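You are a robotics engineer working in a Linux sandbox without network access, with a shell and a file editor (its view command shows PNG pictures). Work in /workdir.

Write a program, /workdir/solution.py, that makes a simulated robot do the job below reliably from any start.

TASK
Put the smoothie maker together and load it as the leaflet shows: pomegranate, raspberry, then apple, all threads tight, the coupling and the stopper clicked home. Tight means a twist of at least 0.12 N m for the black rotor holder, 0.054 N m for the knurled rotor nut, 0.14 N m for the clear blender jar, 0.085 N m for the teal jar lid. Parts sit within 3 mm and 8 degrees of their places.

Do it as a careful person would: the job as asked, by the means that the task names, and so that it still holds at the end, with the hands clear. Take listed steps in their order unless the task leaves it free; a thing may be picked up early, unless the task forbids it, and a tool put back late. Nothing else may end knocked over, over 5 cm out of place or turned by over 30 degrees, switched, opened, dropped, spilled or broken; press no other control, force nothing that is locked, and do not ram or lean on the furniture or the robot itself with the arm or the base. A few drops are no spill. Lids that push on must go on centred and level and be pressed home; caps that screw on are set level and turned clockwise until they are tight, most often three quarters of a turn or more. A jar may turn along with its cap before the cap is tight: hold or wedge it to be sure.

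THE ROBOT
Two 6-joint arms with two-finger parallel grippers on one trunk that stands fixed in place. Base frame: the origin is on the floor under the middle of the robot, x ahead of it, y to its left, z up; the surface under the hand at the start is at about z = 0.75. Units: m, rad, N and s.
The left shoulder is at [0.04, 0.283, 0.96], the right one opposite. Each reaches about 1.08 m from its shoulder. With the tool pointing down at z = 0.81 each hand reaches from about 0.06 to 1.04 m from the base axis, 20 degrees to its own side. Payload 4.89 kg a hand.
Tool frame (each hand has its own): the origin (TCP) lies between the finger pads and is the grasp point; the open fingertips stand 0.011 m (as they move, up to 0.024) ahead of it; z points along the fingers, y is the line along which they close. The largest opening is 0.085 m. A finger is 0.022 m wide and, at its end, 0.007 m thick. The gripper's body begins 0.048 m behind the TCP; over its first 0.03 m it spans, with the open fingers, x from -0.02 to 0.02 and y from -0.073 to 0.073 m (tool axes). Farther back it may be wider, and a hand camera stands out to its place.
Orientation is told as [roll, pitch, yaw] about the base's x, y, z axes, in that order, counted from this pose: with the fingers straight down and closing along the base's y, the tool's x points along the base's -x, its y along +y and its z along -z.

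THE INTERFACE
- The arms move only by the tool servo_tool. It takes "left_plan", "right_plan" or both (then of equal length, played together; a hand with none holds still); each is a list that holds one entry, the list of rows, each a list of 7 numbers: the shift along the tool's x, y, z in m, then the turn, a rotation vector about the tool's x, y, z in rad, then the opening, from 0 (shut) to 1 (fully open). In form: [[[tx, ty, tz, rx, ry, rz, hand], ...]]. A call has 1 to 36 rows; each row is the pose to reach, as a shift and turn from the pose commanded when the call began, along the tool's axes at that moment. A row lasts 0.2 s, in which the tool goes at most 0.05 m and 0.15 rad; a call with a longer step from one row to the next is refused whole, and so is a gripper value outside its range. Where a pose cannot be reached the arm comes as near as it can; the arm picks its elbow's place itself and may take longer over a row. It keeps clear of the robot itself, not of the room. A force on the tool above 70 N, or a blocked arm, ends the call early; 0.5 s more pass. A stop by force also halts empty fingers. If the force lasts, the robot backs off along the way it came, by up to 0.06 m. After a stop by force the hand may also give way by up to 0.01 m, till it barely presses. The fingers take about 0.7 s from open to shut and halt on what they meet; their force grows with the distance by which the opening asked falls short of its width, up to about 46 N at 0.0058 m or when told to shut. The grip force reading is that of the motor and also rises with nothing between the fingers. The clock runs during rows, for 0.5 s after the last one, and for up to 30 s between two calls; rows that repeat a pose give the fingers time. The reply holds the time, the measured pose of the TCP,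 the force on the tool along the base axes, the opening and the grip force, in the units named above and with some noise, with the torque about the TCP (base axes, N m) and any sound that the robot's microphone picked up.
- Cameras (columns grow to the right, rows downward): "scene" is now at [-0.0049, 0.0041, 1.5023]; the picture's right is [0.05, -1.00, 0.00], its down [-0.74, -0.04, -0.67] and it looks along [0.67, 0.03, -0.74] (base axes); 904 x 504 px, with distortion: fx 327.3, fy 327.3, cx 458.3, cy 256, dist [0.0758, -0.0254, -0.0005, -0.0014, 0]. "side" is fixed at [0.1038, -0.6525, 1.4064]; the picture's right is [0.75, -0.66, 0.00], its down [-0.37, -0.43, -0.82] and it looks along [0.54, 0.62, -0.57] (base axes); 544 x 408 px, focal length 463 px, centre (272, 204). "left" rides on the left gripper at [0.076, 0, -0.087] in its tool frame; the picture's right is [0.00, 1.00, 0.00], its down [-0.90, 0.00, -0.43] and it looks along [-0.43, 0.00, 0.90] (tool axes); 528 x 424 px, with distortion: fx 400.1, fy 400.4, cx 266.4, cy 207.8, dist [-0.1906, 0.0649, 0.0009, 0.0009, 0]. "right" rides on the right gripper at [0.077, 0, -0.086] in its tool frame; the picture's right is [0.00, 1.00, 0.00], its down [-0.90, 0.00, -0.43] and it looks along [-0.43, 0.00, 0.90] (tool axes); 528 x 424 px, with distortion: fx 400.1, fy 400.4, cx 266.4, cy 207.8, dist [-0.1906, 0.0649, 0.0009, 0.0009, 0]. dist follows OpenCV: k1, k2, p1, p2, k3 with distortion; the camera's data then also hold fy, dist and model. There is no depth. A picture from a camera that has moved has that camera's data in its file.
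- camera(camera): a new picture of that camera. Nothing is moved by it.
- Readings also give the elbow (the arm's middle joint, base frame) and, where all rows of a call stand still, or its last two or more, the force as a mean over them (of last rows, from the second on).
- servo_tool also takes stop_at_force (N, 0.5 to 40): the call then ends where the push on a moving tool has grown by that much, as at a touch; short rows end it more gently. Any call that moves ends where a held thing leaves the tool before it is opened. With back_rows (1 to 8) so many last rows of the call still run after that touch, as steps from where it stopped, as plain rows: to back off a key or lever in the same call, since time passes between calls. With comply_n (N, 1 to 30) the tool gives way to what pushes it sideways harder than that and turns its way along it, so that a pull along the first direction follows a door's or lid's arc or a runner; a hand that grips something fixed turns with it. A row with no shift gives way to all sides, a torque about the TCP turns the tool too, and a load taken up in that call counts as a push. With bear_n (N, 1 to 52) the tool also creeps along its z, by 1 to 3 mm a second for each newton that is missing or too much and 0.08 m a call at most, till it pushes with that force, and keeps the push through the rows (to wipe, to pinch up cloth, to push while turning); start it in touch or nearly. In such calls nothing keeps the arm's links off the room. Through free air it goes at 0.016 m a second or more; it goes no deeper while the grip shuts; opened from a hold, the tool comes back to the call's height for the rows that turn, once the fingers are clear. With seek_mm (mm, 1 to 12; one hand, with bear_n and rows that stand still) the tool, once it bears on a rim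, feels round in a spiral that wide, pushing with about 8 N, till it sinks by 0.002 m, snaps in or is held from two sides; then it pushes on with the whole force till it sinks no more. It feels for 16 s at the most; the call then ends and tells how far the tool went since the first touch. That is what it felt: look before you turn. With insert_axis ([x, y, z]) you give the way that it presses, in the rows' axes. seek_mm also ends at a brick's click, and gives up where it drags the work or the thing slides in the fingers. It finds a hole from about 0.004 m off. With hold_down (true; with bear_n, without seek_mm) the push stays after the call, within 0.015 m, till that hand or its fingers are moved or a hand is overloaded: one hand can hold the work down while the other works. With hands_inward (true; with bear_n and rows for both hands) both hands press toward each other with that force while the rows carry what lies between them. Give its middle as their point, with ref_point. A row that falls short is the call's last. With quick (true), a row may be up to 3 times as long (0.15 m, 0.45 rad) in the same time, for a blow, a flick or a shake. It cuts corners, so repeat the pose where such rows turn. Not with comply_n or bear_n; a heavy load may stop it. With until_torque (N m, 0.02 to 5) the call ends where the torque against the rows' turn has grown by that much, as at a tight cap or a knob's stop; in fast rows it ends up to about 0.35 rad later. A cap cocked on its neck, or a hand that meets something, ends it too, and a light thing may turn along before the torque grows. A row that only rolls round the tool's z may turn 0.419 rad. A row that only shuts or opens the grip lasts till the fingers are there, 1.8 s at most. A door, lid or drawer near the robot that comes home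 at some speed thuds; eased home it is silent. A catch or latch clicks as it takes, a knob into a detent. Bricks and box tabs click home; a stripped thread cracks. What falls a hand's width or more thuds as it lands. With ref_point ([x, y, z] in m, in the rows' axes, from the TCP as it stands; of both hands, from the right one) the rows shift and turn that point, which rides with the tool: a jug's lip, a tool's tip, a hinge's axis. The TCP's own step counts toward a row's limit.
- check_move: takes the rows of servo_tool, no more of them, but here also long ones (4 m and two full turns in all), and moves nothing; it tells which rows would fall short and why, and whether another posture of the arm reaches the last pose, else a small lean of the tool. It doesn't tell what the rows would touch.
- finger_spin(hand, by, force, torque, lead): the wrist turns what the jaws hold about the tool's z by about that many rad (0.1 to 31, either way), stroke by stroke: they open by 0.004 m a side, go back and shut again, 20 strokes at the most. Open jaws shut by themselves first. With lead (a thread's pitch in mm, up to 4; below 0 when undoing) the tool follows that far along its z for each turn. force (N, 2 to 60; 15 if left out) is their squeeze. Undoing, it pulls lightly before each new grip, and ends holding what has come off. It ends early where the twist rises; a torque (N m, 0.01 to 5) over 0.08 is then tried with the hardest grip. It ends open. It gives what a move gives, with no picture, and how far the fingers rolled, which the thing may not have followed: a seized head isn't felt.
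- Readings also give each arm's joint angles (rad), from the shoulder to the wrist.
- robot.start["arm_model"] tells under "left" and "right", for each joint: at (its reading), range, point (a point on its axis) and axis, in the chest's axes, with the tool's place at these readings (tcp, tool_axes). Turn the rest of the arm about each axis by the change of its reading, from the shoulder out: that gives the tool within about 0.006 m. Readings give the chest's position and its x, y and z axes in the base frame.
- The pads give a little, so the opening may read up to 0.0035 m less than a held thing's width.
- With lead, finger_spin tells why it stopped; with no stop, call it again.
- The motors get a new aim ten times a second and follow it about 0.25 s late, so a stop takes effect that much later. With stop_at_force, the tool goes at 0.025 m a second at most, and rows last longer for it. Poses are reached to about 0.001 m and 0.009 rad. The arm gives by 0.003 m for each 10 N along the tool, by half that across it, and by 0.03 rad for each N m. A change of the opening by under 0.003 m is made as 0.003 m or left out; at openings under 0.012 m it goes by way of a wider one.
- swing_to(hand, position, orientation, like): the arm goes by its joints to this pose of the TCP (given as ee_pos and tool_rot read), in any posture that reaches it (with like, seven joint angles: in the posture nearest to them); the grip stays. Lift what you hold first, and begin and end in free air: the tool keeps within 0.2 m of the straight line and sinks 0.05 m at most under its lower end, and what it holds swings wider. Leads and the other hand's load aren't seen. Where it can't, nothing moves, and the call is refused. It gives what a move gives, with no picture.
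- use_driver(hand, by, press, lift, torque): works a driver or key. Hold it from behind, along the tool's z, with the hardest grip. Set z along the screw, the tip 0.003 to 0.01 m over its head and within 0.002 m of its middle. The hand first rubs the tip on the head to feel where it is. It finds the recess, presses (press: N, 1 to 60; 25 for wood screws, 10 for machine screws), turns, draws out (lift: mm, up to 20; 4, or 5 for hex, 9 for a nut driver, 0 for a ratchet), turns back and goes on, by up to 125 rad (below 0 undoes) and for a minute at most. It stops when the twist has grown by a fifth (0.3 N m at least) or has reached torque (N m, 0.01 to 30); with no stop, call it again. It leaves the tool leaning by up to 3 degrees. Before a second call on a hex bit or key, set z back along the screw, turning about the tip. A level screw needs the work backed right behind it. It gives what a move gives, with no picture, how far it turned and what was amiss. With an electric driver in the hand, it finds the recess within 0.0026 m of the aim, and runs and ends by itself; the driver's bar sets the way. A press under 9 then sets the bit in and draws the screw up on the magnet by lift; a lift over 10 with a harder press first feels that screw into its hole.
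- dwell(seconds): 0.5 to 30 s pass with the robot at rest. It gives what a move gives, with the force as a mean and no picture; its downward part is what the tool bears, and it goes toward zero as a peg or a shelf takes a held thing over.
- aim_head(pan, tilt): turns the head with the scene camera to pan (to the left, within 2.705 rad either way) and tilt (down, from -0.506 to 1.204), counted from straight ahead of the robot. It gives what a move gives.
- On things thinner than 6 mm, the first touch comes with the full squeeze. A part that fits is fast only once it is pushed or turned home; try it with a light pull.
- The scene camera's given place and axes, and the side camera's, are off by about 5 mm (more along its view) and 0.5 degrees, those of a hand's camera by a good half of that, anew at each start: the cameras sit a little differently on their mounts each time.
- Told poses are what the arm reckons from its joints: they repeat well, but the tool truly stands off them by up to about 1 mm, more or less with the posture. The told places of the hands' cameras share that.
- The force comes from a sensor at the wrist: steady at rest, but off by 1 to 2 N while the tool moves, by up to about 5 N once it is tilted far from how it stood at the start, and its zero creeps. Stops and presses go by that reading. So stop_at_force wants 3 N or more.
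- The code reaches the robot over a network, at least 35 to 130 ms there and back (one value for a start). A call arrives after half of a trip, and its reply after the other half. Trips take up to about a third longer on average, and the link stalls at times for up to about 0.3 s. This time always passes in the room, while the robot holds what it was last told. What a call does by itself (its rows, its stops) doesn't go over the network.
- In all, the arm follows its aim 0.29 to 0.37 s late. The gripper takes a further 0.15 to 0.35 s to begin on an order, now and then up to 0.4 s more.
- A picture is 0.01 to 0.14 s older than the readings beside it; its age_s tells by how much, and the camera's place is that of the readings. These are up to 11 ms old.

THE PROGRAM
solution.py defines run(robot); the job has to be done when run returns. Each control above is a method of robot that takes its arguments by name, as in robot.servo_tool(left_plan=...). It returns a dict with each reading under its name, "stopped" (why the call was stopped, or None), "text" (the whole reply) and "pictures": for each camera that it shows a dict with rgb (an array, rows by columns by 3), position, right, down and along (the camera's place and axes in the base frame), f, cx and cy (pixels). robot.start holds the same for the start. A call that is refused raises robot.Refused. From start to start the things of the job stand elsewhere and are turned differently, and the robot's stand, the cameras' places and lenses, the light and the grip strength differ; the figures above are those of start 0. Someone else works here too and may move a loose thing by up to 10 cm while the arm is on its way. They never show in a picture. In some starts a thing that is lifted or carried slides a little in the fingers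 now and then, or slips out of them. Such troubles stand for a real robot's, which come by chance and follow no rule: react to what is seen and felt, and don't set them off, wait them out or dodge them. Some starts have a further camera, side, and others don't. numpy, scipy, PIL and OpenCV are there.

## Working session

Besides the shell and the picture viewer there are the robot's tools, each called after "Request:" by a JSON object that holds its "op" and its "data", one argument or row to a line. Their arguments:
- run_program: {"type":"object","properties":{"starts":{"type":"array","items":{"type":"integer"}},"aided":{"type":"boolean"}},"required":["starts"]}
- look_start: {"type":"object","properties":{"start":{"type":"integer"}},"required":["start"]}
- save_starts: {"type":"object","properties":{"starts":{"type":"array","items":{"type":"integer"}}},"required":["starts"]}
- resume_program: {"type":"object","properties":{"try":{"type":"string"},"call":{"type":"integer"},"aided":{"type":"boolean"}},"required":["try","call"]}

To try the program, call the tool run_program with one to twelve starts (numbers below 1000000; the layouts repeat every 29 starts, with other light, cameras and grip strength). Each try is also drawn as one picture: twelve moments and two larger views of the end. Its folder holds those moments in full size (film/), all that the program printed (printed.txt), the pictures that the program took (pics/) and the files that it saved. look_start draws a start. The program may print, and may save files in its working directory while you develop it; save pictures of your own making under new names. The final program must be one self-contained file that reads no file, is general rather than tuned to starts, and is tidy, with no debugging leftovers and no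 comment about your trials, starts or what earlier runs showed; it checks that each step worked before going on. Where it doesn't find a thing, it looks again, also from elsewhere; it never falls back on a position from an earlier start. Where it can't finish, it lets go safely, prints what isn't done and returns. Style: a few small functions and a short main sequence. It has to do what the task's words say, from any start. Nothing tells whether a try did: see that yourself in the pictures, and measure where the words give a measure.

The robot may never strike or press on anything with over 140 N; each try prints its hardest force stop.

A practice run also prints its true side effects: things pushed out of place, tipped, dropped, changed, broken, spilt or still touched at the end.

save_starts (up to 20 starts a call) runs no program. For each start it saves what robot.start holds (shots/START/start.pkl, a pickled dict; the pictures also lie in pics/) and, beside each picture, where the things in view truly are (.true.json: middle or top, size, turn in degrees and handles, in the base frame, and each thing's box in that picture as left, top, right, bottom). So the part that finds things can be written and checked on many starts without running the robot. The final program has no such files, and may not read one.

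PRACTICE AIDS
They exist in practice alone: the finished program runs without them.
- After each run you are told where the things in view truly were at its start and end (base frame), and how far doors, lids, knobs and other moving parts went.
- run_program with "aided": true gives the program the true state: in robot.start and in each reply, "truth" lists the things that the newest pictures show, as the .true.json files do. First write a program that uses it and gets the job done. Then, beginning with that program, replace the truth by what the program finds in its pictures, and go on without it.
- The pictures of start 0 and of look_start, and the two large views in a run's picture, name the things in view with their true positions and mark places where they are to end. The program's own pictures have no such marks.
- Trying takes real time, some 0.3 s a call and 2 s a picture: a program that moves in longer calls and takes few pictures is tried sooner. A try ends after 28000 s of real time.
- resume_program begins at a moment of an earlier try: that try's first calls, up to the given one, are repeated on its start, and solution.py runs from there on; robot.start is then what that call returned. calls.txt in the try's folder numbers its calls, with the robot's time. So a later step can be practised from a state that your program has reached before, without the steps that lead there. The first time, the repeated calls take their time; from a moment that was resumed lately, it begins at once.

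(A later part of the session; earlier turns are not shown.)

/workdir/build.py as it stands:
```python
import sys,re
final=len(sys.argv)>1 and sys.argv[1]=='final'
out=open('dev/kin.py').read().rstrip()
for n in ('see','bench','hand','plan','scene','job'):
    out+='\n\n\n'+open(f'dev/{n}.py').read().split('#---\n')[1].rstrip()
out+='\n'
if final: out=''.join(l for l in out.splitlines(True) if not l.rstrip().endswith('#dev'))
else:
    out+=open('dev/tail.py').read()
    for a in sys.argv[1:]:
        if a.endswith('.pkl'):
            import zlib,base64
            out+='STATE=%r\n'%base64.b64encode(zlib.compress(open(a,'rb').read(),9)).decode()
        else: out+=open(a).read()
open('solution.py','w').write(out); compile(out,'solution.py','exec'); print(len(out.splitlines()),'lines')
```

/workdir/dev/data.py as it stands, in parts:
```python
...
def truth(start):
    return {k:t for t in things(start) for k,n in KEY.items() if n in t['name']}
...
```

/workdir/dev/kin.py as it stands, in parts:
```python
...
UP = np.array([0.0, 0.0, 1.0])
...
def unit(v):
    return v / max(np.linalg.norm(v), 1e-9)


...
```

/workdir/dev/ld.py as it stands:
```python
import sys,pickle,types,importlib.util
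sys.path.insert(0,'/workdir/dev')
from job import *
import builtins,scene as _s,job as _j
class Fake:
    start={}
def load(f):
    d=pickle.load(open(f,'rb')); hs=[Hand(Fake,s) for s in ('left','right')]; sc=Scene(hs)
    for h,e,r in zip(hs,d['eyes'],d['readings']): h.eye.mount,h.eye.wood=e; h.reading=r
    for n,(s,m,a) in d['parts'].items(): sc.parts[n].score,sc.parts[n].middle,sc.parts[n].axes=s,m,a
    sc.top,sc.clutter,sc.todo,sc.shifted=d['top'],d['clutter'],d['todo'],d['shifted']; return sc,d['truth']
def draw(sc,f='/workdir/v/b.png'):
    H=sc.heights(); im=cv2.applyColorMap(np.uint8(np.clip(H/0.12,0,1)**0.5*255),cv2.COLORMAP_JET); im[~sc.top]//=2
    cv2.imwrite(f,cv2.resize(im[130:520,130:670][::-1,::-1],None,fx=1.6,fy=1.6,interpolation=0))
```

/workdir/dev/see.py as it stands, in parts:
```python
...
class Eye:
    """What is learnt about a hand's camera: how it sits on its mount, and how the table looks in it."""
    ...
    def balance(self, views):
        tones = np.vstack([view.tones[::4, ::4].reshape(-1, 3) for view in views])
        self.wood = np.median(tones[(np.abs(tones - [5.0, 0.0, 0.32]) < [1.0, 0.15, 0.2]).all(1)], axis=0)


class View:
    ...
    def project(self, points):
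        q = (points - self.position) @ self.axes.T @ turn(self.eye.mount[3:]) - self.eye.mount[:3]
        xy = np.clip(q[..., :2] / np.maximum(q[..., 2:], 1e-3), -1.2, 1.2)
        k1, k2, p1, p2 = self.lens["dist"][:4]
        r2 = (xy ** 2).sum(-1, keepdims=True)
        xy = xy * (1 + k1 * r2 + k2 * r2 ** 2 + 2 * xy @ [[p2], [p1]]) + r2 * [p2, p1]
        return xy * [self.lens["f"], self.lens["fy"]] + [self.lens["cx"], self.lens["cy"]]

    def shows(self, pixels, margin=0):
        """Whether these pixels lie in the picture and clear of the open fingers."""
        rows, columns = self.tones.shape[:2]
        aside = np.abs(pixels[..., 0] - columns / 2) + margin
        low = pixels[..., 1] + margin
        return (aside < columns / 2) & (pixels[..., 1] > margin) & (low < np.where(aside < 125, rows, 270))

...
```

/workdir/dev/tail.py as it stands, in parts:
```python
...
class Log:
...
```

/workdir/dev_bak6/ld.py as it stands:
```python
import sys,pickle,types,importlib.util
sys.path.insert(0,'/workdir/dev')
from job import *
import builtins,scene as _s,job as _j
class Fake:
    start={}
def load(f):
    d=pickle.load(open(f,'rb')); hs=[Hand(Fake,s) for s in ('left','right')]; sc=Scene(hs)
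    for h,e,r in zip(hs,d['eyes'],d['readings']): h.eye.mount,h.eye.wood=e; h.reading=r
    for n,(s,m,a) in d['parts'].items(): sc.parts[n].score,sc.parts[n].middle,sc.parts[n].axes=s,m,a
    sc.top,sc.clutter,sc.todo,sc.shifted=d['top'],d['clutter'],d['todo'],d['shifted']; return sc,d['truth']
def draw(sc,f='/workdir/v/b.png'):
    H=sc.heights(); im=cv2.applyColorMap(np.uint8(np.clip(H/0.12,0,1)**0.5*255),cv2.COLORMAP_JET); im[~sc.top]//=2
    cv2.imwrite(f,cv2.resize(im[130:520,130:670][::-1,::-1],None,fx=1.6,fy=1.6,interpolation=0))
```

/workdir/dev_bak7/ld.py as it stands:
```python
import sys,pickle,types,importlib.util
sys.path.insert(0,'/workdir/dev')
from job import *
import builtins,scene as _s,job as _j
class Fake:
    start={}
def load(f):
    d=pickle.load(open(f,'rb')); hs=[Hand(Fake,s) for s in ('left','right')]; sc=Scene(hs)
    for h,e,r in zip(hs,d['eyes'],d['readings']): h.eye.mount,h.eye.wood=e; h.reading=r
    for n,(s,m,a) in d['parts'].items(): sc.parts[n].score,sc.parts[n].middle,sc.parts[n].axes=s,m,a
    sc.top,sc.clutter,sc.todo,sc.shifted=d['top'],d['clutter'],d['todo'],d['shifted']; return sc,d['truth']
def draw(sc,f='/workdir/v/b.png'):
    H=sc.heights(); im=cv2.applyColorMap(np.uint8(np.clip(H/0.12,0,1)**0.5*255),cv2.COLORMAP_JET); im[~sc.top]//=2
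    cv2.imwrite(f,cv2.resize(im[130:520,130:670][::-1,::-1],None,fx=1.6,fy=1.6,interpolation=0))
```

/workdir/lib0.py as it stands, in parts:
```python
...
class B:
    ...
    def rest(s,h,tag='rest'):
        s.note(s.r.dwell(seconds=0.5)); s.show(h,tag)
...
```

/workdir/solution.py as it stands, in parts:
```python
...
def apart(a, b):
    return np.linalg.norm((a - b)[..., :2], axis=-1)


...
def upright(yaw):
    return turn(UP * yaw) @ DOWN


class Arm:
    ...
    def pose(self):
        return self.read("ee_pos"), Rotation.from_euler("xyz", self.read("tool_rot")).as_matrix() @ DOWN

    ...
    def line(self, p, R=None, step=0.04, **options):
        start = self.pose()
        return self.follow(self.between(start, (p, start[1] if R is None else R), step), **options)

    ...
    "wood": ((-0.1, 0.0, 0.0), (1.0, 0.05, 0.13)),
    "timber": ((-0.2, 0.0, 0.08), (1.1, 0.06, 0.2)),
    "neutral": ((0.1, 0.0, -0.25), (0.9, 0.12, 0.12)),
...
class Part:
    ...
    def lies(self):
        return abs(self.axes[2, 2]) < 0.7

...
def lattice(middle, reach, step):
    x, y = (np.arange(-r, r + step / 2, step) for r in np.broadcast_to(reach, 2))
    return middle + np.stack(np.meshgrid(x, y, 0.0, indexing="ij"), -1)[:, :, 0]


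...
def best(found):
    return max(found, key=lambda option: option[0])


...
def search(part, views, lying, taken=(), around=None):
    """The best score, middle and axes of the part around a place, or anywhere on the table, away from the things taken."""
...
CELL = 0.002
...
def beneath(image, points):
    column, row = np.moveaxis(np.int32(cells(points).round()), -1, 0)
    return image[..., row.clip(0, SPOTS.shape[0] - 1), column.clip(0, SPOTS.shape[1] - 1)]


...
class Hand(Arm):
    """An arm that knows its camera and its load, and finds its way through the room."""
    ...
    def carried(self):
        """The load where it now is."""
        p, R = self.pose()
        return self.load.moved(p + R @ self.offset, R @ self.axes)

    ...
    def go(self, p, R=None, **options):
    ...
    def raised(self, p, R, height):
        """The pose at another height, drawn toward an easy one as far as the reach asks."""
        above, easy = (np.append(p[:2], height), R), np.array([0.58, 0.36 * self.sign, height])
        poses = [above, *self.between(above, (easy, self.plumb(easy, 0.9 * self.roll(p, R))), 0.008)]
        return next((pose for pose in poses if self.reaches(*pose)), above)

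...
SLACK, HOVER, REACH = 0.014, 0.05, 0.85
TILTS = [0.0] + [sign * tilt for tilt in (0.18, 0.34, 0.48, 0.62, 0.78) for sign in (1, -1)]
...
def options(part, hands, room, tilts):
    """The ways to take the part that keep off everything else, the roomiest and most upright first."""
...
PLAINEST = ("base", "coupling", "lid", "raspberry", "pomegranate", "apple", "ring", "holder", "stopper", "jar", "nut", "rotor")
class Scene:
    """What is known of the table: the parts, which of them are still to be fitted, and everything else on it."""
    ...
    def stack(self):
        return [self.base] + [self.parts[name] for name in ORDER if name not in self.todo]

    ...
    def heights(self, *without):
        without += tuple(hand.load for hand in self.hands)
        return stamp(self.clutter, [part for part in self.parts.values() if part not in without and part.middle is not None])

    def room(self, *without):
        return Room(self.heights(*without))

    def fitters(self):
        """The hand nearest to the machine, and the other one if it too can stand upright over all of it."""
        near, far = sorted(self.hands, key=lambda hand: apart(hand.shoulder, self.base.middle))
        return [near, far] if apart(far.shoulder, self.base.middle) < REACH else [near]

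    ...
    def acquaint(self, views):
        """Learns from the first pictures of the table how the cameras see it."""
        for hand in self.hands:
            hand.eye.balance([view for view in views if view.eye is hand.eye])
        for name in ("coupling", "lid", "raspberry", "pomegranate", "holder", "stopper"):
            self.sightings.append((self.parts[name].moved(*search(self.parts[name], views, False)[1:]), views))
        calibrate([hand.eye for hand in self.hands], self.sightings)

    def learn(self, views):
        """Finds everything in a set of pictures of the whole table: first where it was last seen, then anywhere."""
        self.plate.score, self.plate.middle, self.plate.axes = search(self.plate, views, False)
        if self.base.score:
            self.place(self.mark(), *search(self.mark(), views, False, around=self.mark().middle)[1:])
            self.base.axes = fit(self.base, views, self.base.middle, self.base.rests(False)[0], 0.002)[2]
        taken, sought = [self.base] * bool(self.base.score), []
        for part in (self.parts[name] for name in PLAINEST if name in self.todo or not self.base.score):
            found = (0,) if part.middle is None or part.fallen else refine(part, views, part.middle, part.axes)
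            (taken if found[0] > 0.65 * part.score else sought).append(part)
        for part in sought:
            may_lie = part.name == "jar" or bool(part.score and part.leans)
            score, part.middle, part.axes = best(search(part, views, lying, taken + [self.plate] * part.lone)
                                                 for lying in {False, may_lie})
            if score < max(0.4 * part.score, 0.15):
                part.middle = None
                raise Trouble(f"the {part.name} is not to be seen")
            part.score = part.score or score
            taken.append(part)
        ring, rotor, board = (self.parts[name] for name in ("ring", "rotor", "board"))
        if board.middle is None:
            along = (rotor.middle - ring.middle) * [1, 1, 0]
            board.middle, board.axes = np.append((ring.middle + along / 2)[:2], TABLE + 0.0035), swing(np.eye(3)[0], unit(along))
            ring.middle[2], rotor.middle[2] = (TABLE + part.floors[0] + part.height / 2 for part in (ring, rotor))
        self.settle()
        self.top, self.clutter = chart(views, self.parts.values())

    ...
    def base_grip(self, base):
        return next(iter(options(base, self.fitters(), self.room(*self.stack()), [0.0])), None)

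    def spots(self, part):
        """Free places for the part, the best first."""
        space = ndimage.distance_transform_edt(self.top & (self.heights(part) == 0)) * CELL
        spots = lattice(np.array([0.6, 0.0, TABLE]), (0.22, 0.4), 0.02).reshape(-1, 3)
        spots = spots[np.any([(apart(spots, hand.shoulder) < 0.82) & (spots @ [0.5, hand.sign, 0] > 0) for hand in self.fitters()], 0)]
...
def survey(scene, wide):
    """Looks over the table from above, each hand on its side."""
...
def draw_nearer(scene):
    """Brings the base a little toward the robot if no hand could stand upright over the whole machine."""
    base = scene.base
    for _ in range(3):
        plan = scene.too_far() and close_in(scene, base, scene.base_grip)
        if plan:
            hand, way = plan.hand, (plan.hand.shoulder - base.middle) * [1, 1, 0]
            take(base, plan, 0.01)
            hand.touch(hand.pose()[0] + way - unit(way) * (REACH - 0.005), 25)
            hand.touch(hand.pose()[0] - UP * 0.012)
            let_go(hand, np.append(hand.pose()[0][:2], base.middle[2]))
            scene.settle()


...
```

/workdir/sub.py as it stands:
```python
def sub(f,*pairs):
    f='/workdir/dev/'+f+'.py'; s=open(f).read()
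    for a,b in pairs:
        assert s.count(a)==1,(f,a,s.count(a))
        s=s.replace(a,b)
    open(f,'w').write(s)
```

```bash
cd /workdir; cat > dev/t24.py <<'EOF'
# colour statistics of board and rotor over all runs
import sys; sys.path.insert(0,'/workdir/dev')
import builtins; builtins.note=lambda *a:None; builtins.err=builtins.tilt=builtins.mm=lambda *a:""
from ld import *
import data
def first(d,n=16):
    fs=sorted((f for f in data.glob.glob(f'/workdir/runs/{d}/pics/*.png') if not f.split('/')[-1].startswith('000') and ('_left' in f or '_right' in f)),key=lambda f:int(f.split('/')[-1].split('_')[0]))[:n]
    E={'left':Eye(),'right':Eye()}; V=[View(x,E[x['side']]) for x in map(data.load,fs)]
    for e in E.values(): e.balance([v for v in V if v.eye is e])
    return E,V
RUNS={}
for d in sorted(data.glob.glob('/workdir/runs/*')):
    d=d.split('/')[-1]
    if int(d[:3]) in (27,54,59,60,61) or int(d[:3])>=65 and data.os.path.exists(f'/workdir/runs/{d}/pics/010_left.png'): RUNS.setdefault(int(d.split('start')[1]),d)
if __name__=='__main__':
  for s,d in sorted(RUNS.items()):
    T=data.truth(s); E,V=first(d); a,b=(np.array(T[k]['centre']) for k in ('ring','rotor')); u=unit((b-a)*[1,1,0]); w=np.cross(UP,u)
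    pts=np.array([np.append((b+u*i+w*j)[:2],.757) for i in (-.025,.025) for j in (-.025,.025)])
    o=[]
    for side,e in E.items():
        t=[np.median([v.tones[int(y),int(x)] for x,y in v.project(pts)],0)-e.wood for v in V if v.eye is e and v.shows(v.project(pts),3).all()]
        if t: o.append('%s %s wood %s'%(side[0],np.median(t,0).round(2),e.wood.round(2)))
    print(s,o[0] if o else '')
EOF
python3 dev/t24.py
```

```text
1 l [-0.3   0.01  0.16] wood [4.96 0.03 0.23]
2 l [-0.38  0.01  0.16] wood [4.63 0.01 0.25]
3 l [-0.43  0.01  0.16] wood [4.85 0.   0.19]
4 l [-0.32  0.01  0.15] wood [4.71 0.01 0.24]
5 l [-0.38  0.01  0.17] wood [4.66 0.02 0.2 ]
6 l [-0.33  0.01  0.15] wood [4.7  0.02 0.25]
7 l [-0.44  0.01  0.15] wood [ 4.72 -0.03  0.25]
8 l [-0.27 -0.    0.16] wood [4.77 0.03 0.28]
9 l [-0.36  0.02  0.15] wood [4.8  0.   0.28]
10 l [-0.22  0.01  0.14] wood [4.72 0.   0.19]
11 l [-0.28  0.01  0.17] wood [ 4.94 -0.01  0.28]
12 l [-0.27  0.01  0.15] wood [ 4.81 -0.01  0.24]
13 l [-0.24 -0.    0.16] wood [4.67 0.01 0.27]
14 l [-0.19  0.    0.18] wood [4.88 0.01 0.19]
15 l [-0.28  0.02  0.16] wood [ 4.81 -0.01  0.25]
16 l [-0.44  0.04  0.12] wood [ 4.78 -0.03  0.31]
17 l [-0.24  0.01  0.13] wood [ 4.59 -0.02  0.24]
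18 l [-0.16  0.01  0.17] wood [ 4.59 -0.01  0.26]
19 l [-0.25  0.01  0.16] wood [4.79 0.   0.3 ]
20 l [-0.15 -0.01  0.18] wood [ 4.84 -0.03  0.31]
21 l [-0.34  0.01  0.16] wood [ 4.67 -0.04  0.23]
22 l [-0.36  0.01  0.14] wood [ 4.72 -0.02  0.33]
23 l [-0.25  0.01  0.15] wood [4.77 0.   0.25]
24 l [-0.27  0.01  0.16] wood [4.73 0.04 0.27]
25 l [-0.21  0.01  0.16] wood [ 4.85 -0.01  0.24]
27 l [-0.19  0.    0.18] wood [ 4.76 -0.01  0.25]
28 l [-0.34  0.01  0.16] wood [4.77 0.02 0.25]
29 l [-0.23  0.    0.17] wood [ 4.83 -0.01  0.29]
30 l [-0.36  0.01  0.17] wood [4.98 0.02 0.29]
31 l [-0.34  0.01  0.15] wood [4.76 0.   0.28]
32 l [-0.31  0.    0.15] wood [4.7  0.01 0.29]
33 l [-0.41  0.01  0.15] wood [ 4.69 -0.02  0.23]
34 l [-0.32 -0.    0.16] wood [ 4.73 -0.04  0.23]
35 l [-0.33  0.02  0.14] wood [4.99 0.03 0.29]
36 l [-0.43  0.02  0.16] wood [ 4.66 -0.03  0.29]
37 l [-0.35  0.    0.18] wood [4.75 0.05 0.23]
38 l [-0.33  0.01  0.16] wood [ 4.82 -0.04  0.21]
39 l [-0.16  0.01  0.15] wood [4.67 0.02 0.23]
40 l [-0.3   0.01  0.18] wood [4.9  0.   0.24]
100 l [-0.26  0.01  0.16] wood [4.64 0.01 0.26]
101 l [-0.18  0.    0.17] wood [4.81 0.01 0.21]
102 l [-0.32  0.    0.16] wood [4.74 0.02 0.25]
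103 l [-0.41  0.01  0.15] wood [4.77 0.02 0.24]
104 l [-0.29  0.    0.17] wood [ 4.72 -0.01  0.31]
105 l [-0.14  0.01  0.16] wood [4.79 0.01 0.25]
106 l [-0.23  0.01  0.16] wood [ 4.79 -0.02  0.32]
107 l [-0.06 -0.03  0.27] wood [4.9  0.03 0.26]
108 l [-0.33  0.01  0.16] wood [4.8  0.02 0.21]
109 l [-0.33  0.02  0.14] wood [ 4.92 -0.03  0.23]
110 l [-0.27  0.02  0.15] wood [4.95 0.02 0.23]
111 l [-0.27  0.01  0.17] wood [ 4.98 -0.05  0.25]
```

```bash
cd /workdir; cat > /tmp/e2.py <<'EOF'
import sys; sys.path.insert(0,'/workdir')
from sub import sub
sub('see',('"timber": ((-0.2, 0.0, 0.08), (1.1, 0.06, 0.2))','"timber": ((-0.2, 0.0, 0.14), (1.1, 0.075, 0.27))'))
sub('scene',
('''            may_lie = part.name == "jar" or bool(part.score and part.leans)
            score, part.middle, part.axes = best(search(part, views, lying, taken + [self.plate] * part.lone)
''','''            may_lie = part.name == "jar" or bool(part.score and part.leans)
            around = ring.middle if part is rotor and board.middle is None else None
            score, part.middle, part.axes = best(search(part, views, lying, taken + [self.plate] * part.lone, around)
'''),
('''        ring, rotor, board = (self.parts[name] for name in ("ring", "rotor", "board"))
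''',''),
('''        taken, sought = [self.base]''','''        ring, rotor, board = (self.parts[name] for name in ("ring", "rotor", "board"))
        taken, sought = [self.base]'''),
('''        return next(iter(options(base, self.fitters(), self.room(*self.stack()), [0.0])), None)

    def spots(self, part):
        """Free places for the part, the best first."""
        space = ndimage.distance_transform_edt(self.top & (self.heights(part) == 0)) * CELL
''','''        return next(iter(options(base, self.fitters(), self.room(*self.stack()), TILTS[:5])), None)

    def space(self, *without):
        return ndimage.distance_transform_edt(self.top & (self.heights(*without) == 0)) * CELL

    def base_spot(self):
        """The nearest free place over which a hand can stand upright."""
        spots = lattice(self.base.middle, 0.15, 0.003).reshape(-1, 3)
        spots = spots[np.min([apart(spots, hand.shoulder) for hand in self.hands], 0) < REACH - 0.005]
        return spots[np.argmin(apart(spots, self.base.middle) - 5 * beneath(self.space(*self.stack()), spots).clip(0, 0.07))]

    def spots(self, part):
        """Free places for the part, the best first."""
        space = self.space(part)
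'''))
sub('job',
('''            hand, way = plan.hand, (plan.hand.shoulder - base.middle) * [1, 1, 0]
''','''            hand, way = plan.hand, scene.base_spot() - base.middle
'''),
('''hand.pose()[0] + way - unit(way) * (REACH - 0.005), 25)''','''hand.pose()[0] + way, 25)'''),
('''np.append(hand.pose()[0][:2], base.middle[2]))''','''np.append(hand.carried().middle[:2], base.middle[2]))'''))
EOF
python3 /tmp/e2.py; cat > dev/t25.py <<'EOF'
# from-scratch survey on all runs: errors, scores and the best false score of each part
import sys,time; sys.path.insert(0,'/workdir/dev')
from t24 import *
sel=[int(a) for a in sys.argv[2:]] or [s for k,s in enumerate(sorted(s for s in RUNS if not 29<=s<=40)) if k%2==int(sys.argv[1])]
for s in sel:
    t=time.time(); T=data.truth(s); E,V=first(RUNS[s]); hs=[Hand(Fake,k) for k in E]
    for h in hs: h.eye=E[h.side]
    sc=Scene(hs); out=''
    try: sc.acquaint(V); sc.learn(V)
    except Trouble as e: print(s,'TROUBLE',e,flush=True); continue
    for k,n in enumerate(PLAINEST):
        p=sc.parts[n]; e=apart(p.middle,np.array(T[n]['centre']))*1000 if n in T else -1
        f=search(p,V,p.lies(),[sc.parts[m] for m in PLAINEST[:k+1]]+[sc.plate]*p.lone)[0]
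        out+=' %s %02.0f/%02.0f%s'%(n[:3],p.score*100,f*100,'!%.0f'%e if e>4 else '')
    print(s,out,flush=True)
EOF
export OMP_NUM_THREADS=1; (python3 dev/t25.py 0 > /tmp/p0.txt 2>&1 &); (python3 dev/t25.py 1 > /tmp/p1.txt 2>&1 &)
cat > dev/x7.py <<'EOF'

def run(robot):
    robot = Log(robot); scene = Scene([Hand(robot, side) for side in ("left", "right")])
    Scene.acquaint = lambda *a: None; Scene.learn = lambda *a: None
    globals()['save'] = lambda *a: None; globals()['note'] = lambda *a: None; globals()['err'] = lambda *a: ''
    for hand in scene.hands:
        hand.line(*hand.raised(*hand.pose(), hand.rest[0][2])) ; hand.go(*hand.rest)
    survey(scene, False)
EOF
cp solution.py final_065.py; python3 build.py dev/x7.py
```

```text
1399 lines
```

Request:
{"op": "run_program", "data": {
  "starts": [203,204,205,206,207,208,209,210,211,212,213,214],
  "aided": true
}}

```text
start 203: the program ran to its end; ended at 68 s after 39 calls; force stops 0; side effects: none; picture: runs/066_start203/film.png
truly, at the start (base frame, m): white motor base middle [0.796, -0.031, 0.788], turned -14.0 degrees; pink sealing ring middle [0.774, 0.115, 0.768], turned -65.0 degrees; steel rotor middle [0.856, 0.154, 0.771], turned -65.0 degrees; frozen pomegranate puck middle [0.573, -0.286, 0.763], turned -83.0 degrees; frozen raspberry puck middle [0.577, -0.194, 0.763], turned 115.0 degrees; frozen apple puck middle [0.758, -0.325, 0.763], turned -37.0 degrees; orange drive coupling middle [0.603, 0.046, 0.757], turned 169.0 degrees; black rotor holder middle [0.567, -0.056, 0.777], turned -66.0 degrees; knurled rotor nut middle [0.7, -0.033, 0.756], turned 110.0 degrees; clear blender jar middle [0.545, 0.149, 0.779], turned -173.0 degrees; teal jar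 lid middle [0.661, 0.112, 0.76], turned 171.0 degrees; white stopper middle [0.65, 0.036, 0.759], turned -17.0 degrees; red bottle cap middle [0.63, -0.395, 0.758], turned -90.0 degrees; pink bottle cap middle [0.695, -0.395, 0.758], turned -90.0 degrees; long white plate middle [0.75, -0.23, 0.753], turned -90.0 degrees; pomegranate shot bottle middle [0.77, -0.395, 0.79], turned -90.0 degrees
truly, at the end (base frame, m): white motor base middle [0.796, -0.031, 0.788], turned -14.0 degrees; pink sealing ring middle [0.774, 0.115, 0.768], turned -65.0 degrees; steel rotor middle [0.856, 0.154, 0.771], turned -65.0 degrees; frozen pomegranate puck middle [0.573, -0.286, 0.763], turned -83.0 degrees; frozen raspberry puck middle [0.577, -0.194, 0.763], turned 115.0 degrees; frozen apple puck middle [0.758, -0.325, 0.763], turned -37.0 degrees; orange drive coupling middle [0.603, 0.046, 0.757], turned 169.0 degrees; black rotor holder middle [0.567, -0.056, 0.777], turned -66.0 degrees; knurled rotor nut middle [0.7, -0.033, 0.756], turned 110.0 degrees; clear blender jar middle [0.545, 0.149, 0.779], turned -173.0 degrees; teal jar lid middle [0.661, 0.112, 0.76], turned 171.0 degrees; white stopper middle [0.65, 0.036, 0.759], turned -17.0 degrees

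start 204: the program ran to its end; ended at 67 s after 39 calls; force stops 0; side effects: none; picture: runs/066_start204/film.png
truly, at the start (base frame, m): white motor base middle [0.821, -0.027, 0.788], turned 82.0 degrees; pink sealing ring middle [0.797, 0.192, 0.768], turned -91.0 degrees; steel rotor middle [0.888, 0.191, 0.771], turned -91.0 degrees; frozen pomegranate puck middle [0.706, -0.284, 0.763], turned 20.0 degrees; frozen raspberry puck middle [0.705, 0.049, 0.763], turned -45.0 degrees; frozen apple puck middle [0.82, -0.136, 0.77], turned 101.0 degrees; orange drive coupling middle [0.96, 0.212, 0.757], turned 146.0 degrees; black rotor holder middle [0.812, 0.081, 0.777], turned -87.0 degrees; knurled rotor nut middle [0.712, -0.086, 0.756], turned -50.0 degrees; clear blender jar middle [0.611, 0.026, 0.779], turned 151.0 degrees; teal jar lid middle [0.702, 0.143, 0.76], turned -101.0 degrees; white stopper middle [0.573, 0.169, 0.759], turned 163.0 degrees; red bottle cap middle [0.68, -0.345, 0.758], turned -90.0 degrees; pink bottle cap middle [0.68, -0.415, 0.758], turned -90.0 degrees; pink bottle cap middle [0.745, -0.345, 0.758], turned -90.0 degrees; small drying board middle [0.84, 0.192, 0.76], turned -91.0 degrees
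truly, at the end (base frame, m): white motor base middle [0.821, -0.027, 0.788], turned 82.0 degrees; pink sealing ring middle [0.797, 0.192, 0.768], turned -91.0 degrees; steel rotor middle [0.888, 0.191, 0.771], turned -91.0 degrees; frozen pomegranate puck middle [0.706, -0.284, 0.763], turned 20.0 degrees; frozen raspberry puck middle [0.705, 0.049, 0.763], turned -45.0 degrees; frozen apple puck middle [0.82, -0.136, 0.77], turned 101.0 degrees; orange drive coupling middle [0.96, 0.212, 0.757], turned 146.0 degrees; black rotor holder middle [0.812, 0.081, 0.777], turned -87.0 degrees; knurled rotor nut middle [0.712, -0.086, 0.756], turned -50.0 degrees; clear blender jar middle [0.611, 0.026, 0.779], turned 151.0 degrees; teal jar lid middle [0.702, 0.143, 0.76], turned -101.0 degrees; white stopper middle [0.573, 0.169, 0.759], turned 163.0 degrees

start 205: the program ran to its end; ended at 67 s after 39 calls; force stops 0; side effects: none; picture: runs/066_start205/film.png
truly, at the start (base frame, m): white motor base middle [0.831, -0.039, 0.788], turned -3.0 degrees; pink sealing ring middle [0.807, 0.236, 0.768], turned -101.0 degrees; steel rotor middle [0.897, 0.218, 0.771], turned -101.0 degrees; frozen pomegranate puck middle [0.6, -0.2, 0.763], turned -94.0 degrees; frozen raspberry puck middle [0.874, -0.26, 0.77], turned 104.0 degrees; frozen apple puck middle [0.885, 0.119, 0.763], turned 126.0 degrees; orange drive coupling middle [0.584, 0.007, 0.757], turned -179.0 degrees; black rotor holder middle [0.586, 0.232, 0.777], turned 103.0 degrees; knurled rotor nut middle [0.709, -0.046, 0.756], turned -34.0 degrees; clear blender jar middle [0.692, 0.095, 0.779], turned 150.0 degrees; teal jar lid middle [0.573, 0.11, 0.76], turned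 -99.0 degrees; white stopper middle [0.666, -0.061, 0.759], turned 89.0 degrees; red bottle cap middle [0.68, -0.345, 0.758], turned -90.0 degrees; small drying board middle [0.849, 0.227, 0.76], turned -101.0 degrees; pink bottle cap middle [0.68, -0.415, 0.758], turned -90.0 degrees; pink bottle cap middle [0.745, -0.345, 0.758], turned -90.0 degrees
truly, at the end (base frame, m): white motor base middle [0.831, -0.039, 0.788], turned -3.0 degrees; pink sealing ring middle [0.807, 0.236, 0.768], turned -101.0 degrees; steel rotor middle [0.897, 0.218, 0.771], turned -101.0 degrees; frozen pomegranate puck middle [0.6, -0.2, 0.763], turned -94.0 degrees; frozen raspberry puck middle [0.874, -0.26, 0.77], turned 104.0 degrees; frozen apple puck middle [0.885, 0.119, 0.763], turned 126.0 degrees; orange drive coupling middle [0.584, 0.007, 0.757], turned -179.0 degrees; black rotor holder middle [0.586, 0.232, 0.777], turned 103.0 degrees; knurled rotor nut middle [0.709, -0.046, 0.756], turned -34.0 degrees; clear blender jar middle [0.692, 0.095, 0.779], turned 150.0 degrees; teal jar lid middle [0.573, 0.11, 0.76], turned -99.0 degrees; white stopper middle [0.666, -0.061, 0.759], turned 89.0 degrees

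start 206: the program ran to its end; ended at 70 s after 39 calls; force stops 0; side effects: none; picture: runs/066_start206/film.png
truly, at the start (base frame, m): white motor base middle [0.767, -0.001, 0.788], turned -91.0 degrees; pink sealing ring middle [0.815, 0.223, 0.768], turned -99.0 degrees; steel rotor middle [0.905, 0.21, 0.771], turned -99.0 degrees; frozen pomegranate puck middle [0.903, -0.233, 0.763], turned 11.0 degrees; frozen raspberry puck middle [0.599, -0.038, 0.763], turned -103.0 degrees; frozen apple puck middle [0.754, -0.153, 0.77], turned -109.0 degrees; orange drive coupling middle [0.735, 0.198, 0.757], turned -37.0 degrees; black rotor holder middle [0.527, 0.159, 0.777], turned -57.0 degrees; knurled rotor nut middle [0.857, 0.135, 0.756], turned 39.0 degrees; clear blender jar middle [0.907, 0.035, 0.779], turned -94.0 degrees; teal jar lid middle [0.643, 0.104, 0.76], turned -128.0 degrees; white stopper middle [0.767, 0.12, 0.759], turned 159.0 degrees; red bottle cap middle [0.68, -0.295, 0.758], turned -90.0 degrees; pink bottle cap middle [0.68, -0.365, 0.758], turned -90.0 degrees; pink bottle cap middle [0.745, -0.295, 0.758], turned -90.0 degrees; small drying board middle [0.857, 0.217, 0.76], turned -99.0 degrees
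truly, at the end (base frame, m): white motor base middle [0.767, -0.001, 0.788], turned -91.0 degrees; pink sealing ring middle [0.815, 0.223, 0.768], turned -99.0 degrees; steel rotor middle [0.905, 0.21, 0.771], turned -99.0 degrees; frozen pomegranate puck middle [0.903, -0.233, 0.763], turned 11.0 degrees; frozen raspberry puck middle [0.599, -0.038, 0.763], turned -103.0 degrees; frozen apple puck middle [0.754, -0.153, 0.77], turned -109.0 degrees; orange drive coupling middle [0.735, 0.198, 0.757], turned -37.0 degrees; black rotor holder middle [0.527, 0.159, 0.777], turned -57.0 degrees; knurled rotor nut middle [0.857, 0.135, 0.756], turned 39.0 degrees; clear blender jar middle [0.907, 0.035, 0.779], turned -94.0 degrees; teal jar lid middle [0.643, 0.104, 0.76], turned -128.0 degrees; white stopper middle [0.767, 0.12, 0.759], turned 159.0 degrees

start 207: the program ran to its end; ended at 69 s after 39 calls; force stops 0; side effects: none; picture: runs/066_start207/film.png
truly, at the start (base frame, m): white motor base middle [0.841, 0.053, 0.788], turned -91.0 degrees; pink sealing ring middle [0.821, 0.327, 0.768], turned -106.0 degrees; steel rotor middle [0.909, 0.302, 0.771], turned -106.0 degrees; frozen pomegranate puck middle [0.831, -0.158, 0.763], turned -149.0 degrees; frozen raspberry puck middle [0.928, -0.157, 0.763], turned 10.0 degrees; frozen apple puck middle [0.626, 0.035, 0.763], turned 106.0 degrees; orange drive coupling middle [0.738, 0.036, 0.757], turned 87.0 degrees; black rotor holder middle [0.92, 0.178, 0.777], turned -96.0 degrees; knurled rotor nut middle [0.678, 0.113, 0.756], turned 8.0 degrees; clear blender jar middle [0.965, 0.054, 0.779], turned -110.0 degrees; teal jar lid middle [0.671, 0.213, 0.76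], turned -75.0 degrees; white stopper middle [0.839, 0.151, 0.759], turned -133.0 degrees; pink bottle cap middle [0.73, -0.315, 0.758], turned -90.0 degrees; red bottle cap middle [0.73, -0.245, 0.758], turned -90.0 degrees; yellow bottle cap middle [0.73, -0.385, 0.758], turned -90.0 degrees; yellow bottle cap middle [0.795, -0.315, 0.758], turned -90.0 degrees
truly, at the end (base frame, m): white motor base middle [0.841, 0.053, 0.788], turned -91.0 degrees; pink sealing ring middle [0.821, 0.327, 0.768], turned -106.0 degrees; steel rotor middle [0.909, 0.302, 0.771], turned -106.0 degrees; frozen pomegranate puck middle [0.831, -0.158, 0.763], turned -149.0 degrees; frozen raspberry puck middle [0.928, -0.157, 0.763], turned 10.0 degrees; frozen apple puck middle [0.626, 0.035, 0.763], turned 106.0 degrees; orange drive coupling middle [0.738, 0.036, 0.757], turned 87.0 degrees; black rotor holder middle [0.92, 0.178, 0.777], turned -96.0 degrees; knurled rotor nut middle [0.678, 0.113, 0.756], turned 8.0 degrees; clear blender jar middle [0.965, 0.054, 0.779], turned -110.0 degrees; teal jar lid middle [0.671, 0.213, 0.76], turned -75.0 degrees; white stopper middle [0.839, 0.151, 0.759], turned -133.0 degrees

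start 208: the program ran to its end; ended at 70 s after 39 calls; force stops 0; side effects: none; picture: runs/066_start208/film.png
truly, at the start (base frame, m): white motor base middle [0.837, -0.058, 0.788], turned 81.0 degrees; pink sealing ring middle [0.852, 0.2, 0.768], turned -74.0 degrees; steel rotor middle [0.939, 0.225, 0.771], turned -74.0 degrees; frozen pomegranate puck middle [0.866, -0.273, 0.77], turned 154.0 degrees; frozen raspberry puck middle [0.903, -0.188, 0.769], turned 172.0 degrees; frozen apple puck middle [0.635, -0.095, 0.763], turned 41.0 degrees; orange drive coupling middle [0.724, -0.036, 0.757], turned -128.0 degrees; black rotor holder middle [0.617, 0.061, 0.777], turned -25.0 degrees; knurled rotor nut middle [0.931, -0.091, 0.756], turned -127.0 degrees; clear blender jar middle [0.905, 0.073, 0.779], turned 144.0 degrees; teal jar lid middle [0.629, 0.178, 0.76], turned -105.0 degrees; white stopper middle [0.73, 0.082, 0.759], turned -140.0 degrees; pink bottle cap middle [0.73, -0.415, 0.758], turned -90.0 degrees; red bottle cap middle [0.73, -0.345, 0.758], turned -90.0 degrees; yellow bottle cap middle [0.73, -0.485, 0.758], turned -90.0 degrees; yellow bottle cap middle [0.795, -0.415, 0.758], turned -90.0 degrees
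truly, at the end (base frame, m): white motor base middle [0.837, -0.058, 0.788], turned 81.0 degrees; pink sealing ring middle [0.852, 0.2, 0.768], turned -74.0 degrees; steel rotor middle [0.939, 0.225, 0.771], turned -74.0 degrees; frozen pomegranate puck middle [0.866, -0.273, 0.77], turned 154.0 degrees; frozen raspberry puck middle [0.903, -0.188, 0.769], turned 172.0 degrees; frozen apple puck middle [0.635, -0.095, 0.763], turned 41.0 degrees; orange drive coupling middle [0.724, -0.036, 0.757], turned -128.0 degrees; black rotor holder middle [0.617, 0.061, 0.777], turned -25.0 degrees; knurled rotor nut middle [0.931, -0.091, 0.756], turned -127.0 degrees; clear blender jar middle [0.905, 0.073, 0.779], turned 144.0 degrees; teal jar lid middle [0.629, 0.178, 0.76], turned -105.0 degrees; white stopper middle [0.73, 0.082, 0.759], turned -140.0 degrees

start 209: the program ran to its end; ended at 71 s after 39 calls; force stops 0; side effects: none; picture: runs/066_start209/film.png
truly, at the start (base frame, m): white motor base middle [0.776, 0.021, 0.788], turned -91.0 degrees; pink sealing ring middle [0.797, 0.256, 0.768], turned -91.0 degrees; steel rotor middle [0.888, 0.255, 0.771], turned -91.0 degrees; frozen pomegranate puck middle [0.639, -0.045, 0.763], turned -29.0 degrees; frozen raspberry puck middle [0.896, -0.188, 0.768], turned -77.0 degrees; frozen apple puck middle [0.874, -0.107, 0.77], turned 168.0 degrees; orange drive coupling middle [0.989, 0.274, 0.757], turned -61.0 degrees; black rotor holder middle [0.879, 0.157, 0.777], turned 0.0 degrees; knurled rotor nut middle [0.608, -0.158, 0.756], turned 59.0 degrees; clear blender jar middle [0.584, 0.261, 0.779], turned 37.0 degrees; teal jar lid middle [0.6, 0.042, 0.76],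 turned 107.0 degrees; white stopper middle [0.898, -0.03, 0.759], turned 91.0 degrees; red bottle cap middle [0.68, -0.295, 0.758], turned -90.0 degrees; pink bottle cap middle [0.745, -0.295, 0.758], turned -90.0 degrees; long white plate middle [0.8, -0.136, 0.753], turned -91.0 degrees; pink bottle cap middle [0.68, -0.365, 0.758], turned -90.0 degrees
truly, at the end (base frame, m): white motor base middle [0.776, 0.021, 0.788], turned -91.0 degrees; pink sealing ring middle [0.797, 0.256, 0.768], turned -91.0 degrees; steel rotor middle [0.888, 0.255, 0.771], turned -91.0 degrees; frozen pomegranate puck middle [0.639, -0.045, 0.763], turned -29.0 degrees; frozen raspberry puck middle [0.896, -0.188, 0.768], turned -77.0 degrees; frozen apple puck middle [0.874, -0.107, 0.77], turned 168.0 degrees; orange drive coupling middle [0.989, 0.274, 0.757], turned -61.0 degrees; black rotor holder middle [0.879, 0.157, 0.777], turned 0.0 degrees; knurled rotor nut middle [0.608, -0.158, 0.756], turned 59.0 degrees; clear blender jar middle [0.584, 0.261, 0.779], turned 37.0 degrees; teal jar lid middle [0.6, 0.042, 0.76], turned 107.0 degrees; white stopper middle [0.898, -0.03, 0.759], turned 91.0 degrees

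start 210: the program ran to its end; ended at 69 s after 39 calls; force stops 0; side effects: none; picture: runs/066_start210/film.png
truly, at the start (base frame, m): white motor base middle [0.706, 0.107, 0.788], turned 164.0 degrees; pink sealing ring middle [0.93, 0.229, 0.768], turned -100.0 degrees; steel rotor middle [1.02, 0.214, 0.771], turned -100.0 degrees; frozen pomegranate puck middle [0.934, -0.265, 0.763], turned -99.0 degrees; frozen raspberry puck middle [0.962, -0.051, 0.763], turned -126.0 degrees; frozen apple puck middle [0.777, -0.053, 0.763], turned 75.0 degrees; orange drive coupling middle [0.742, 0.013, 0.757], turned -179.0 degrees; black rotor holder middle [0.927, 0.08, 0.777], turned -103.0 degrees; knurled rotor nut middle [0.677, -0.134, 0.756], turned -158.0 degrees; clear blender jar middle [0.817, 0.279, 0.779], turned 156.0 degrees; teal jar lid middle [0.673, -0.039, 0.76], turned -14.0 degrees; white stopper middle [0.863, -0.103, 0.759], turned 69.0 degrees; red bottle cap middle [0.78, -0.345, 0.758], turned -90.0 degrees; pink bottle cap middle [0.78, -0.415, 0.758], turned -90.0 degrees; pink bottle cap middle [0.845, -0.345, 0.758], turned -90.0 degrees; yellow bottle cap middle [0.845, -0.415, 0.758], turned -90.0 degrees
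truly, at the end (base frame, m): white motor base middle [0.706, 0.107, 0.788], turned 164.0 degrees; pink sealing ring middle [0.93, 0.229, 0.768], turned -100.0 degrees; steel rotor middle [1.02, 0.214, 0.771], turned -100.0 degrees; frozen pomegranate puck middle [0.934, -0.265, 0.763], turned -99.0 degrees; frozen raspberry puck middle [0.962, -0.051, 0.763], turned -126.0 degrees; frozen apple puck middle [0.777, -0.053, 0.763], turned 75.0 degrees; orange drive coupling middle [0.742, 0.013, 0.757], turned -179.0 degrees; black rotor holder middle [0.927, 0.08, 0.777], turned -103.0 degrees; knurled rotor nut middle [0.677, -0.134, 0.756], turned -158.0 degrees; clear blender jar middle [0.817, 0.279, 0.779], turned 156.0 degrees; teal jar lid middle [0.673, -0.039, 0.76], turned -14.0 degrees; white stopper middle [0.863, -0.103, 0.759], turned 69.0 degrees

start 211: the program ran to its end; ended at 71 s after 39 calls; force stops 0; side effects: none; picture: runs/066_start211/film.png
truly, at the start (base frame, m): white motor base middle [0.6, -0.167, 0.788], turned -88.0 degrees; pink sealing ring middle [0.892, 0.089, 0.768], turned -92.0 degrees; steel rotor middle [0.983, 0.085, 0.771], turned -92.0 degrees; frozen pomegranate puck middle [0.94, -0.316, 0.77], turned -137.0 degrees; frozen raspberry puck middle [0.839, -0.378, 0.767], turned 146.0 degrees; frozen apple puck middle [0.658, 0.075, 0.763], turned 155.0 degrees; orange drive coupling middle [0.99, 0.179, 0.757], turned -177.0 degrees; black rotor holder middle [0.758, -0.1, 0.777], turned -88.0 degrees; knurled rotor nut middle [0.859, -0.076, 0.756], turned 14.0 degrees; clear blender jar middle [0.922, -0.156, 0.779], turned 87.0 degrees; teal jar lid middle [0.757, 0.094, 0.76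], turned 26.0 degrees; white stopper middle [0.824, -0.16, 0.759], turned 133.0 degrees; red bottle cap middle [0.73, -0.445, 0.758], turned -90.0 degrees; pink bottle cap middle [0.73, -0.515, 0.758], turned -90.0 degrees; yellow bottle cap middle [0.73, -0.585, 0.758], turned -90.0 degrees; pink bottle cap middle [0.795, -0.445, 0.758], turned -90.0 degrees
truly, at the end (base frame, m): white motor base middle [0.6, -0.167, 0.788], turned -88.0 degrees; pink sealing ring middle [0.892, 0.089, 0.768], turned -92.0 degrees; steel rotor middle [0.983, 0.085, 0.771], turned -92.0 degrees; frozen pomegranate puck middle [0.94, -0.316, 0.77], turned -137.0 degrees; frozen raspberry puck middle [0.839, -0.378, 0.767], turned 146.0 degrees; frozen apple puck middle [0.658, 0.075, 0.763], turned 155.0 degrees; orange drive coupling middle [0.99, 0.179, 0.757], turned -177.0 degrees; black rotor holder middle [0.758, -0.1, 0.777], turned -88.0 degrees; knurled rotor nut middle [0.859, -0.076, 0.756], turned 14.0 degrees; clear blender jar middle [0.922, -0.156, 0.779], turned 87.0 degrees; teal jar lid middle [0.757, 0.094, 0.76], turned 26.0 degrees; white stopper middle [0.824, -0.16, 0.759], turned 133.0 degrees

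start 212: the program ran to its end; ended at 65 s after 39 calls; force stops 0; side effects: none; picture: runs/066_start212/film.png
truly, at the start (base frame, m): white motor base middle [0.713, -0.025, 0.788], turned -92.0 degrees; pink sealing ring middle [0.737, 0.239, 0.768], turned -82.0 degrees; steel rotor middle [0.827, 0.252, 0.771], turned -82.0 degrees; frozen pomegranate puck middle [0.724, -0.244, 0.77], turned 23.0 degrees; frozen raspberry puck middle [0.8, -0.233, 0.77], turned -71.0 degrees; frozen apple puck middle [0.842, -0.023, 0.763], turned 9.0 degrees; orange drive coupling middle [0.496, 0.152, 0.757], turned 45.0 degrees; black rotor holder middle [0.739, 0.104, 0.777], turned -94.0 degrees; knurled rotor nut middle [0.622, 0.02, 0.756], turned 1.0 degrees; clear blender jar middle [0.973, 0.149, 0.779], turned 28.0 degrees; teal jar lid middle [0.512, -0.111, 0.76], turned -123.0 degrees; white stopper middle [0.605, 0.087, 0.759], turned -121.0 degrees; red bottle cap middle [0.63, -0.345, 0.758], turned -90.0 degrees; pink bottle cap middle [0.695, -0.345, 0.758], turned -90.0 degrees; pomegranate shot bottle middle [0.77, -0.345, 0.79], turned -90.0 degrees; long white plate middle [0.712, -0.218, 0.753], turned -80.0 degrees
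truly, at the end (base frame, m): white motor base middle [0.713, -0.025, 0.788], turned -92.0 degrees; pink sealing ring middle [0.737, 0.239, 0.768], turned -82.0 degrees; steel rotor middle [0.827, 0.252, 0.771], turned -82.0 degrees; frozen pomegranate puck middle [0.724, -0.244, 0.77], turned 23.0 degrees; frozen raspberry puck middle [0.8, -0.233, 0.77], turned -71.0 degrees; frozen apple puck middle [0.842, -0.023, 0.763], turned 9.0 degrees; orange drive coupling middle [0.496, 0.152, 0.757], turned 45.0 degrees; black rotor holder middle [0.739, 0.104, 0.777], turned -94.0 degrees; knurled rotor nut middle [0.622, 0.02, 0.756], turned 1.0 degrees; clear blender jar middle [0.973, 0.149, 0.779], turned 28.0 degrees; teal jar lid middle [0.512, -0.111, 0.76], turned -123.0 degrees; white stopper middle [0.605, 0.087, 0.759], turned -121.0 degrees

start 213: the program ran to its end; ended at 69 s after 39 calls; force stops 0; side effects: none; picture: runs/066_start213/film.png
truly, at the start (base frame, m): white motor base middle [0.69, -0.096, 0.788], turned 85.0 degrees; pink sealing ring middle [0.725, 0.152, 0.768], turned -80.0 degrees; steel rotor middle [0.815, 0.169, 0.771], turned -80.0 degrees; frozen pomegranate puck middle [0.863, -0.117, 0.763], turned 121.0 degrees; frozen raspberry puck middle [0.551, -0.027, 0.763], turned -135.0 degrees; frozen apple puck middle [0.51, -0.166, 0.763], turned 28.0 degrees; orange drive coupling middle [0.594, 0.192, 0.757], turned 88.0 degrees; black rotor holder middle [0.826, 0.002, 0.777], turned 14.0 degrees; knurled rotor nut middle [0.575, 0.141, 0.756], turned 90.0 degrees; clear blender jar middle [0.94, 0.134, 0.779], turned -62.0 degrees; teal jar lid middle [0.68, 0.017, 0.76], turned -83.0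 degrees; white stopper middle [0.584, -0.257, 0.759], turned -13.0 degrees; small drying board middle [0.767, 0.16, 0.76], turned -80.0 degrees; long white plate middle [0.75, -0.23, 0.753], turned -90.0 degrees; red bottle cap middle [0.63, -0.395, 0.758], turned -90.0 degrees; pink bottle cap middle [0.695, -0.395, 0.758], turned -90.0 degrees
truly, at the end (base frame, m): white motor base middle [0.69, -0.096, 0.788], turned 85.0 degrees; pink sealing ring middle [0.725, 0.152, 0.768], turned -80.0 degrees; steel rotor middle [0.815, 0.169, 0.771], turned -80.0 degrees; frozen pomegranate puck middle [0.863, -0.117, 0.763], turned 121.0 degrees; frozen raspberry puck middle [0.551, -0.027, 0.763], turned -135.0 degrees; frozen apple puck middle [0.51, -0.166, 0.763], turned 28.0 degrees; orange drive coupling middle [0.594, 0.192, 0.757], turned 88.0 degrees; black rotor holder middle [0.826, 0.002, 0.777], turned 14.0 degrees; knurled rotor nut middle [0.575, 0.141, 0.756], turned 90.0 degrees; clear blender jar middle [0.94, 0.134, 0.779], turned -62.0 degrees; teal jar lid middle [0.68, 0.017, 0.76], turned -83.0 degrees; white stopper middle [0.584, -0.257, 0.759], turned -13.0 degrees

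start 214: the program ran to its end; ended at 68 s after 39 calls; force stops 0; side effects: none; picture: runs/066_start214/film.png
truly, at the start (base frame, m): white motor base middle [0.719, -0.125, 0.788], turned -91.0 degrees; pink sealing ring middle [0.779, 0.095, 0.768], turned -91.0 degrees; steel rotor middle [0.87, 0.094, 0.771], turned -91.0 degrees; frozen pomegranate puck middle [0.696, -0.223, 0.768], turned -70.0 degrees; frozen raspberry puck middle [0.661, 0.007, 0.763], turned 94.0 degrees; frozen apple puck middle [0.806, -0.372, 0.763], turned -139.0 degrees; orange drive coupling middle [0.955, 0.145, 0.757], turned -61.0 degrees; black rotor holder middle [0.598, 0.16, 0.777], turned 168.0 degrees; knurled rotor nut middle [0.739, -0.001, 0.756], turned -102.0 degrees; clear blender jar middle [0.858, -0.096, 0.779], turned -113.0 degrees; teal jar lid middle [0.575, -0.001, 0.76], turned 151.0 degrees; white stopper middle [0.548, -0.182, 0.759], turned -142.0 degrees; small drying board middle [0.822, 0.094, 0.76], turned -91.0 degrees; red bottle cap middle [0.63, -0.445, 0.758], turned -90.0 degrees; long white plate middle [0.766, -0.272, 0.753], turned -88.0 degrees
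truly, at the end (base frame, m): white motor base middle [0.719, -0.125, 0.788], turned -91.0 degrees; pink sealing ring middle [0.779, 0.095, 0.768], turned -91.0 degrees; steel rotor middle [0.87, 0.094, 0.771], turned -91.0 degrees; frozen pomegranate puck middle [0.696, -0.223, 0.768], turned -70.0 degrees; frozen raspberry puck middle [0.661, 0.007, 0.763], turned 94.0 degrees; frozen apple puck middle [0.806, -0.372, 0.763], turned -139.0 degrees; orange drive coupling middle [0.955, 0.145, 0.757], turned -61.0 degrees; black rotor holder middle [0.598, 0.16, 0.777], turned 168.0 degrees; knurled rotor nut middle [0.739, -0.001, 0.756], turned -102.0 degrees; clear blender jar middle [0.858, -0.096, 0.779], turned -113.0 degrees; teal jar lid middle [0.575, -0.001, 0.76], turned 151.0 degrees; white stopper middle [0.548, -0.182, 0.759], turned -142.0 degrees
```

```bash
cd /workdir; cp final_065.py solution.py; while pgrep -f t25.py >/dev/null; do sleep 5; done; sort -n /tmp/p0.txt /tmp/p1.txt
```

```text
Still running in the background as job /tmp/bash_jobs.1000/ee8b4f4bc96a (pid 14567).
```

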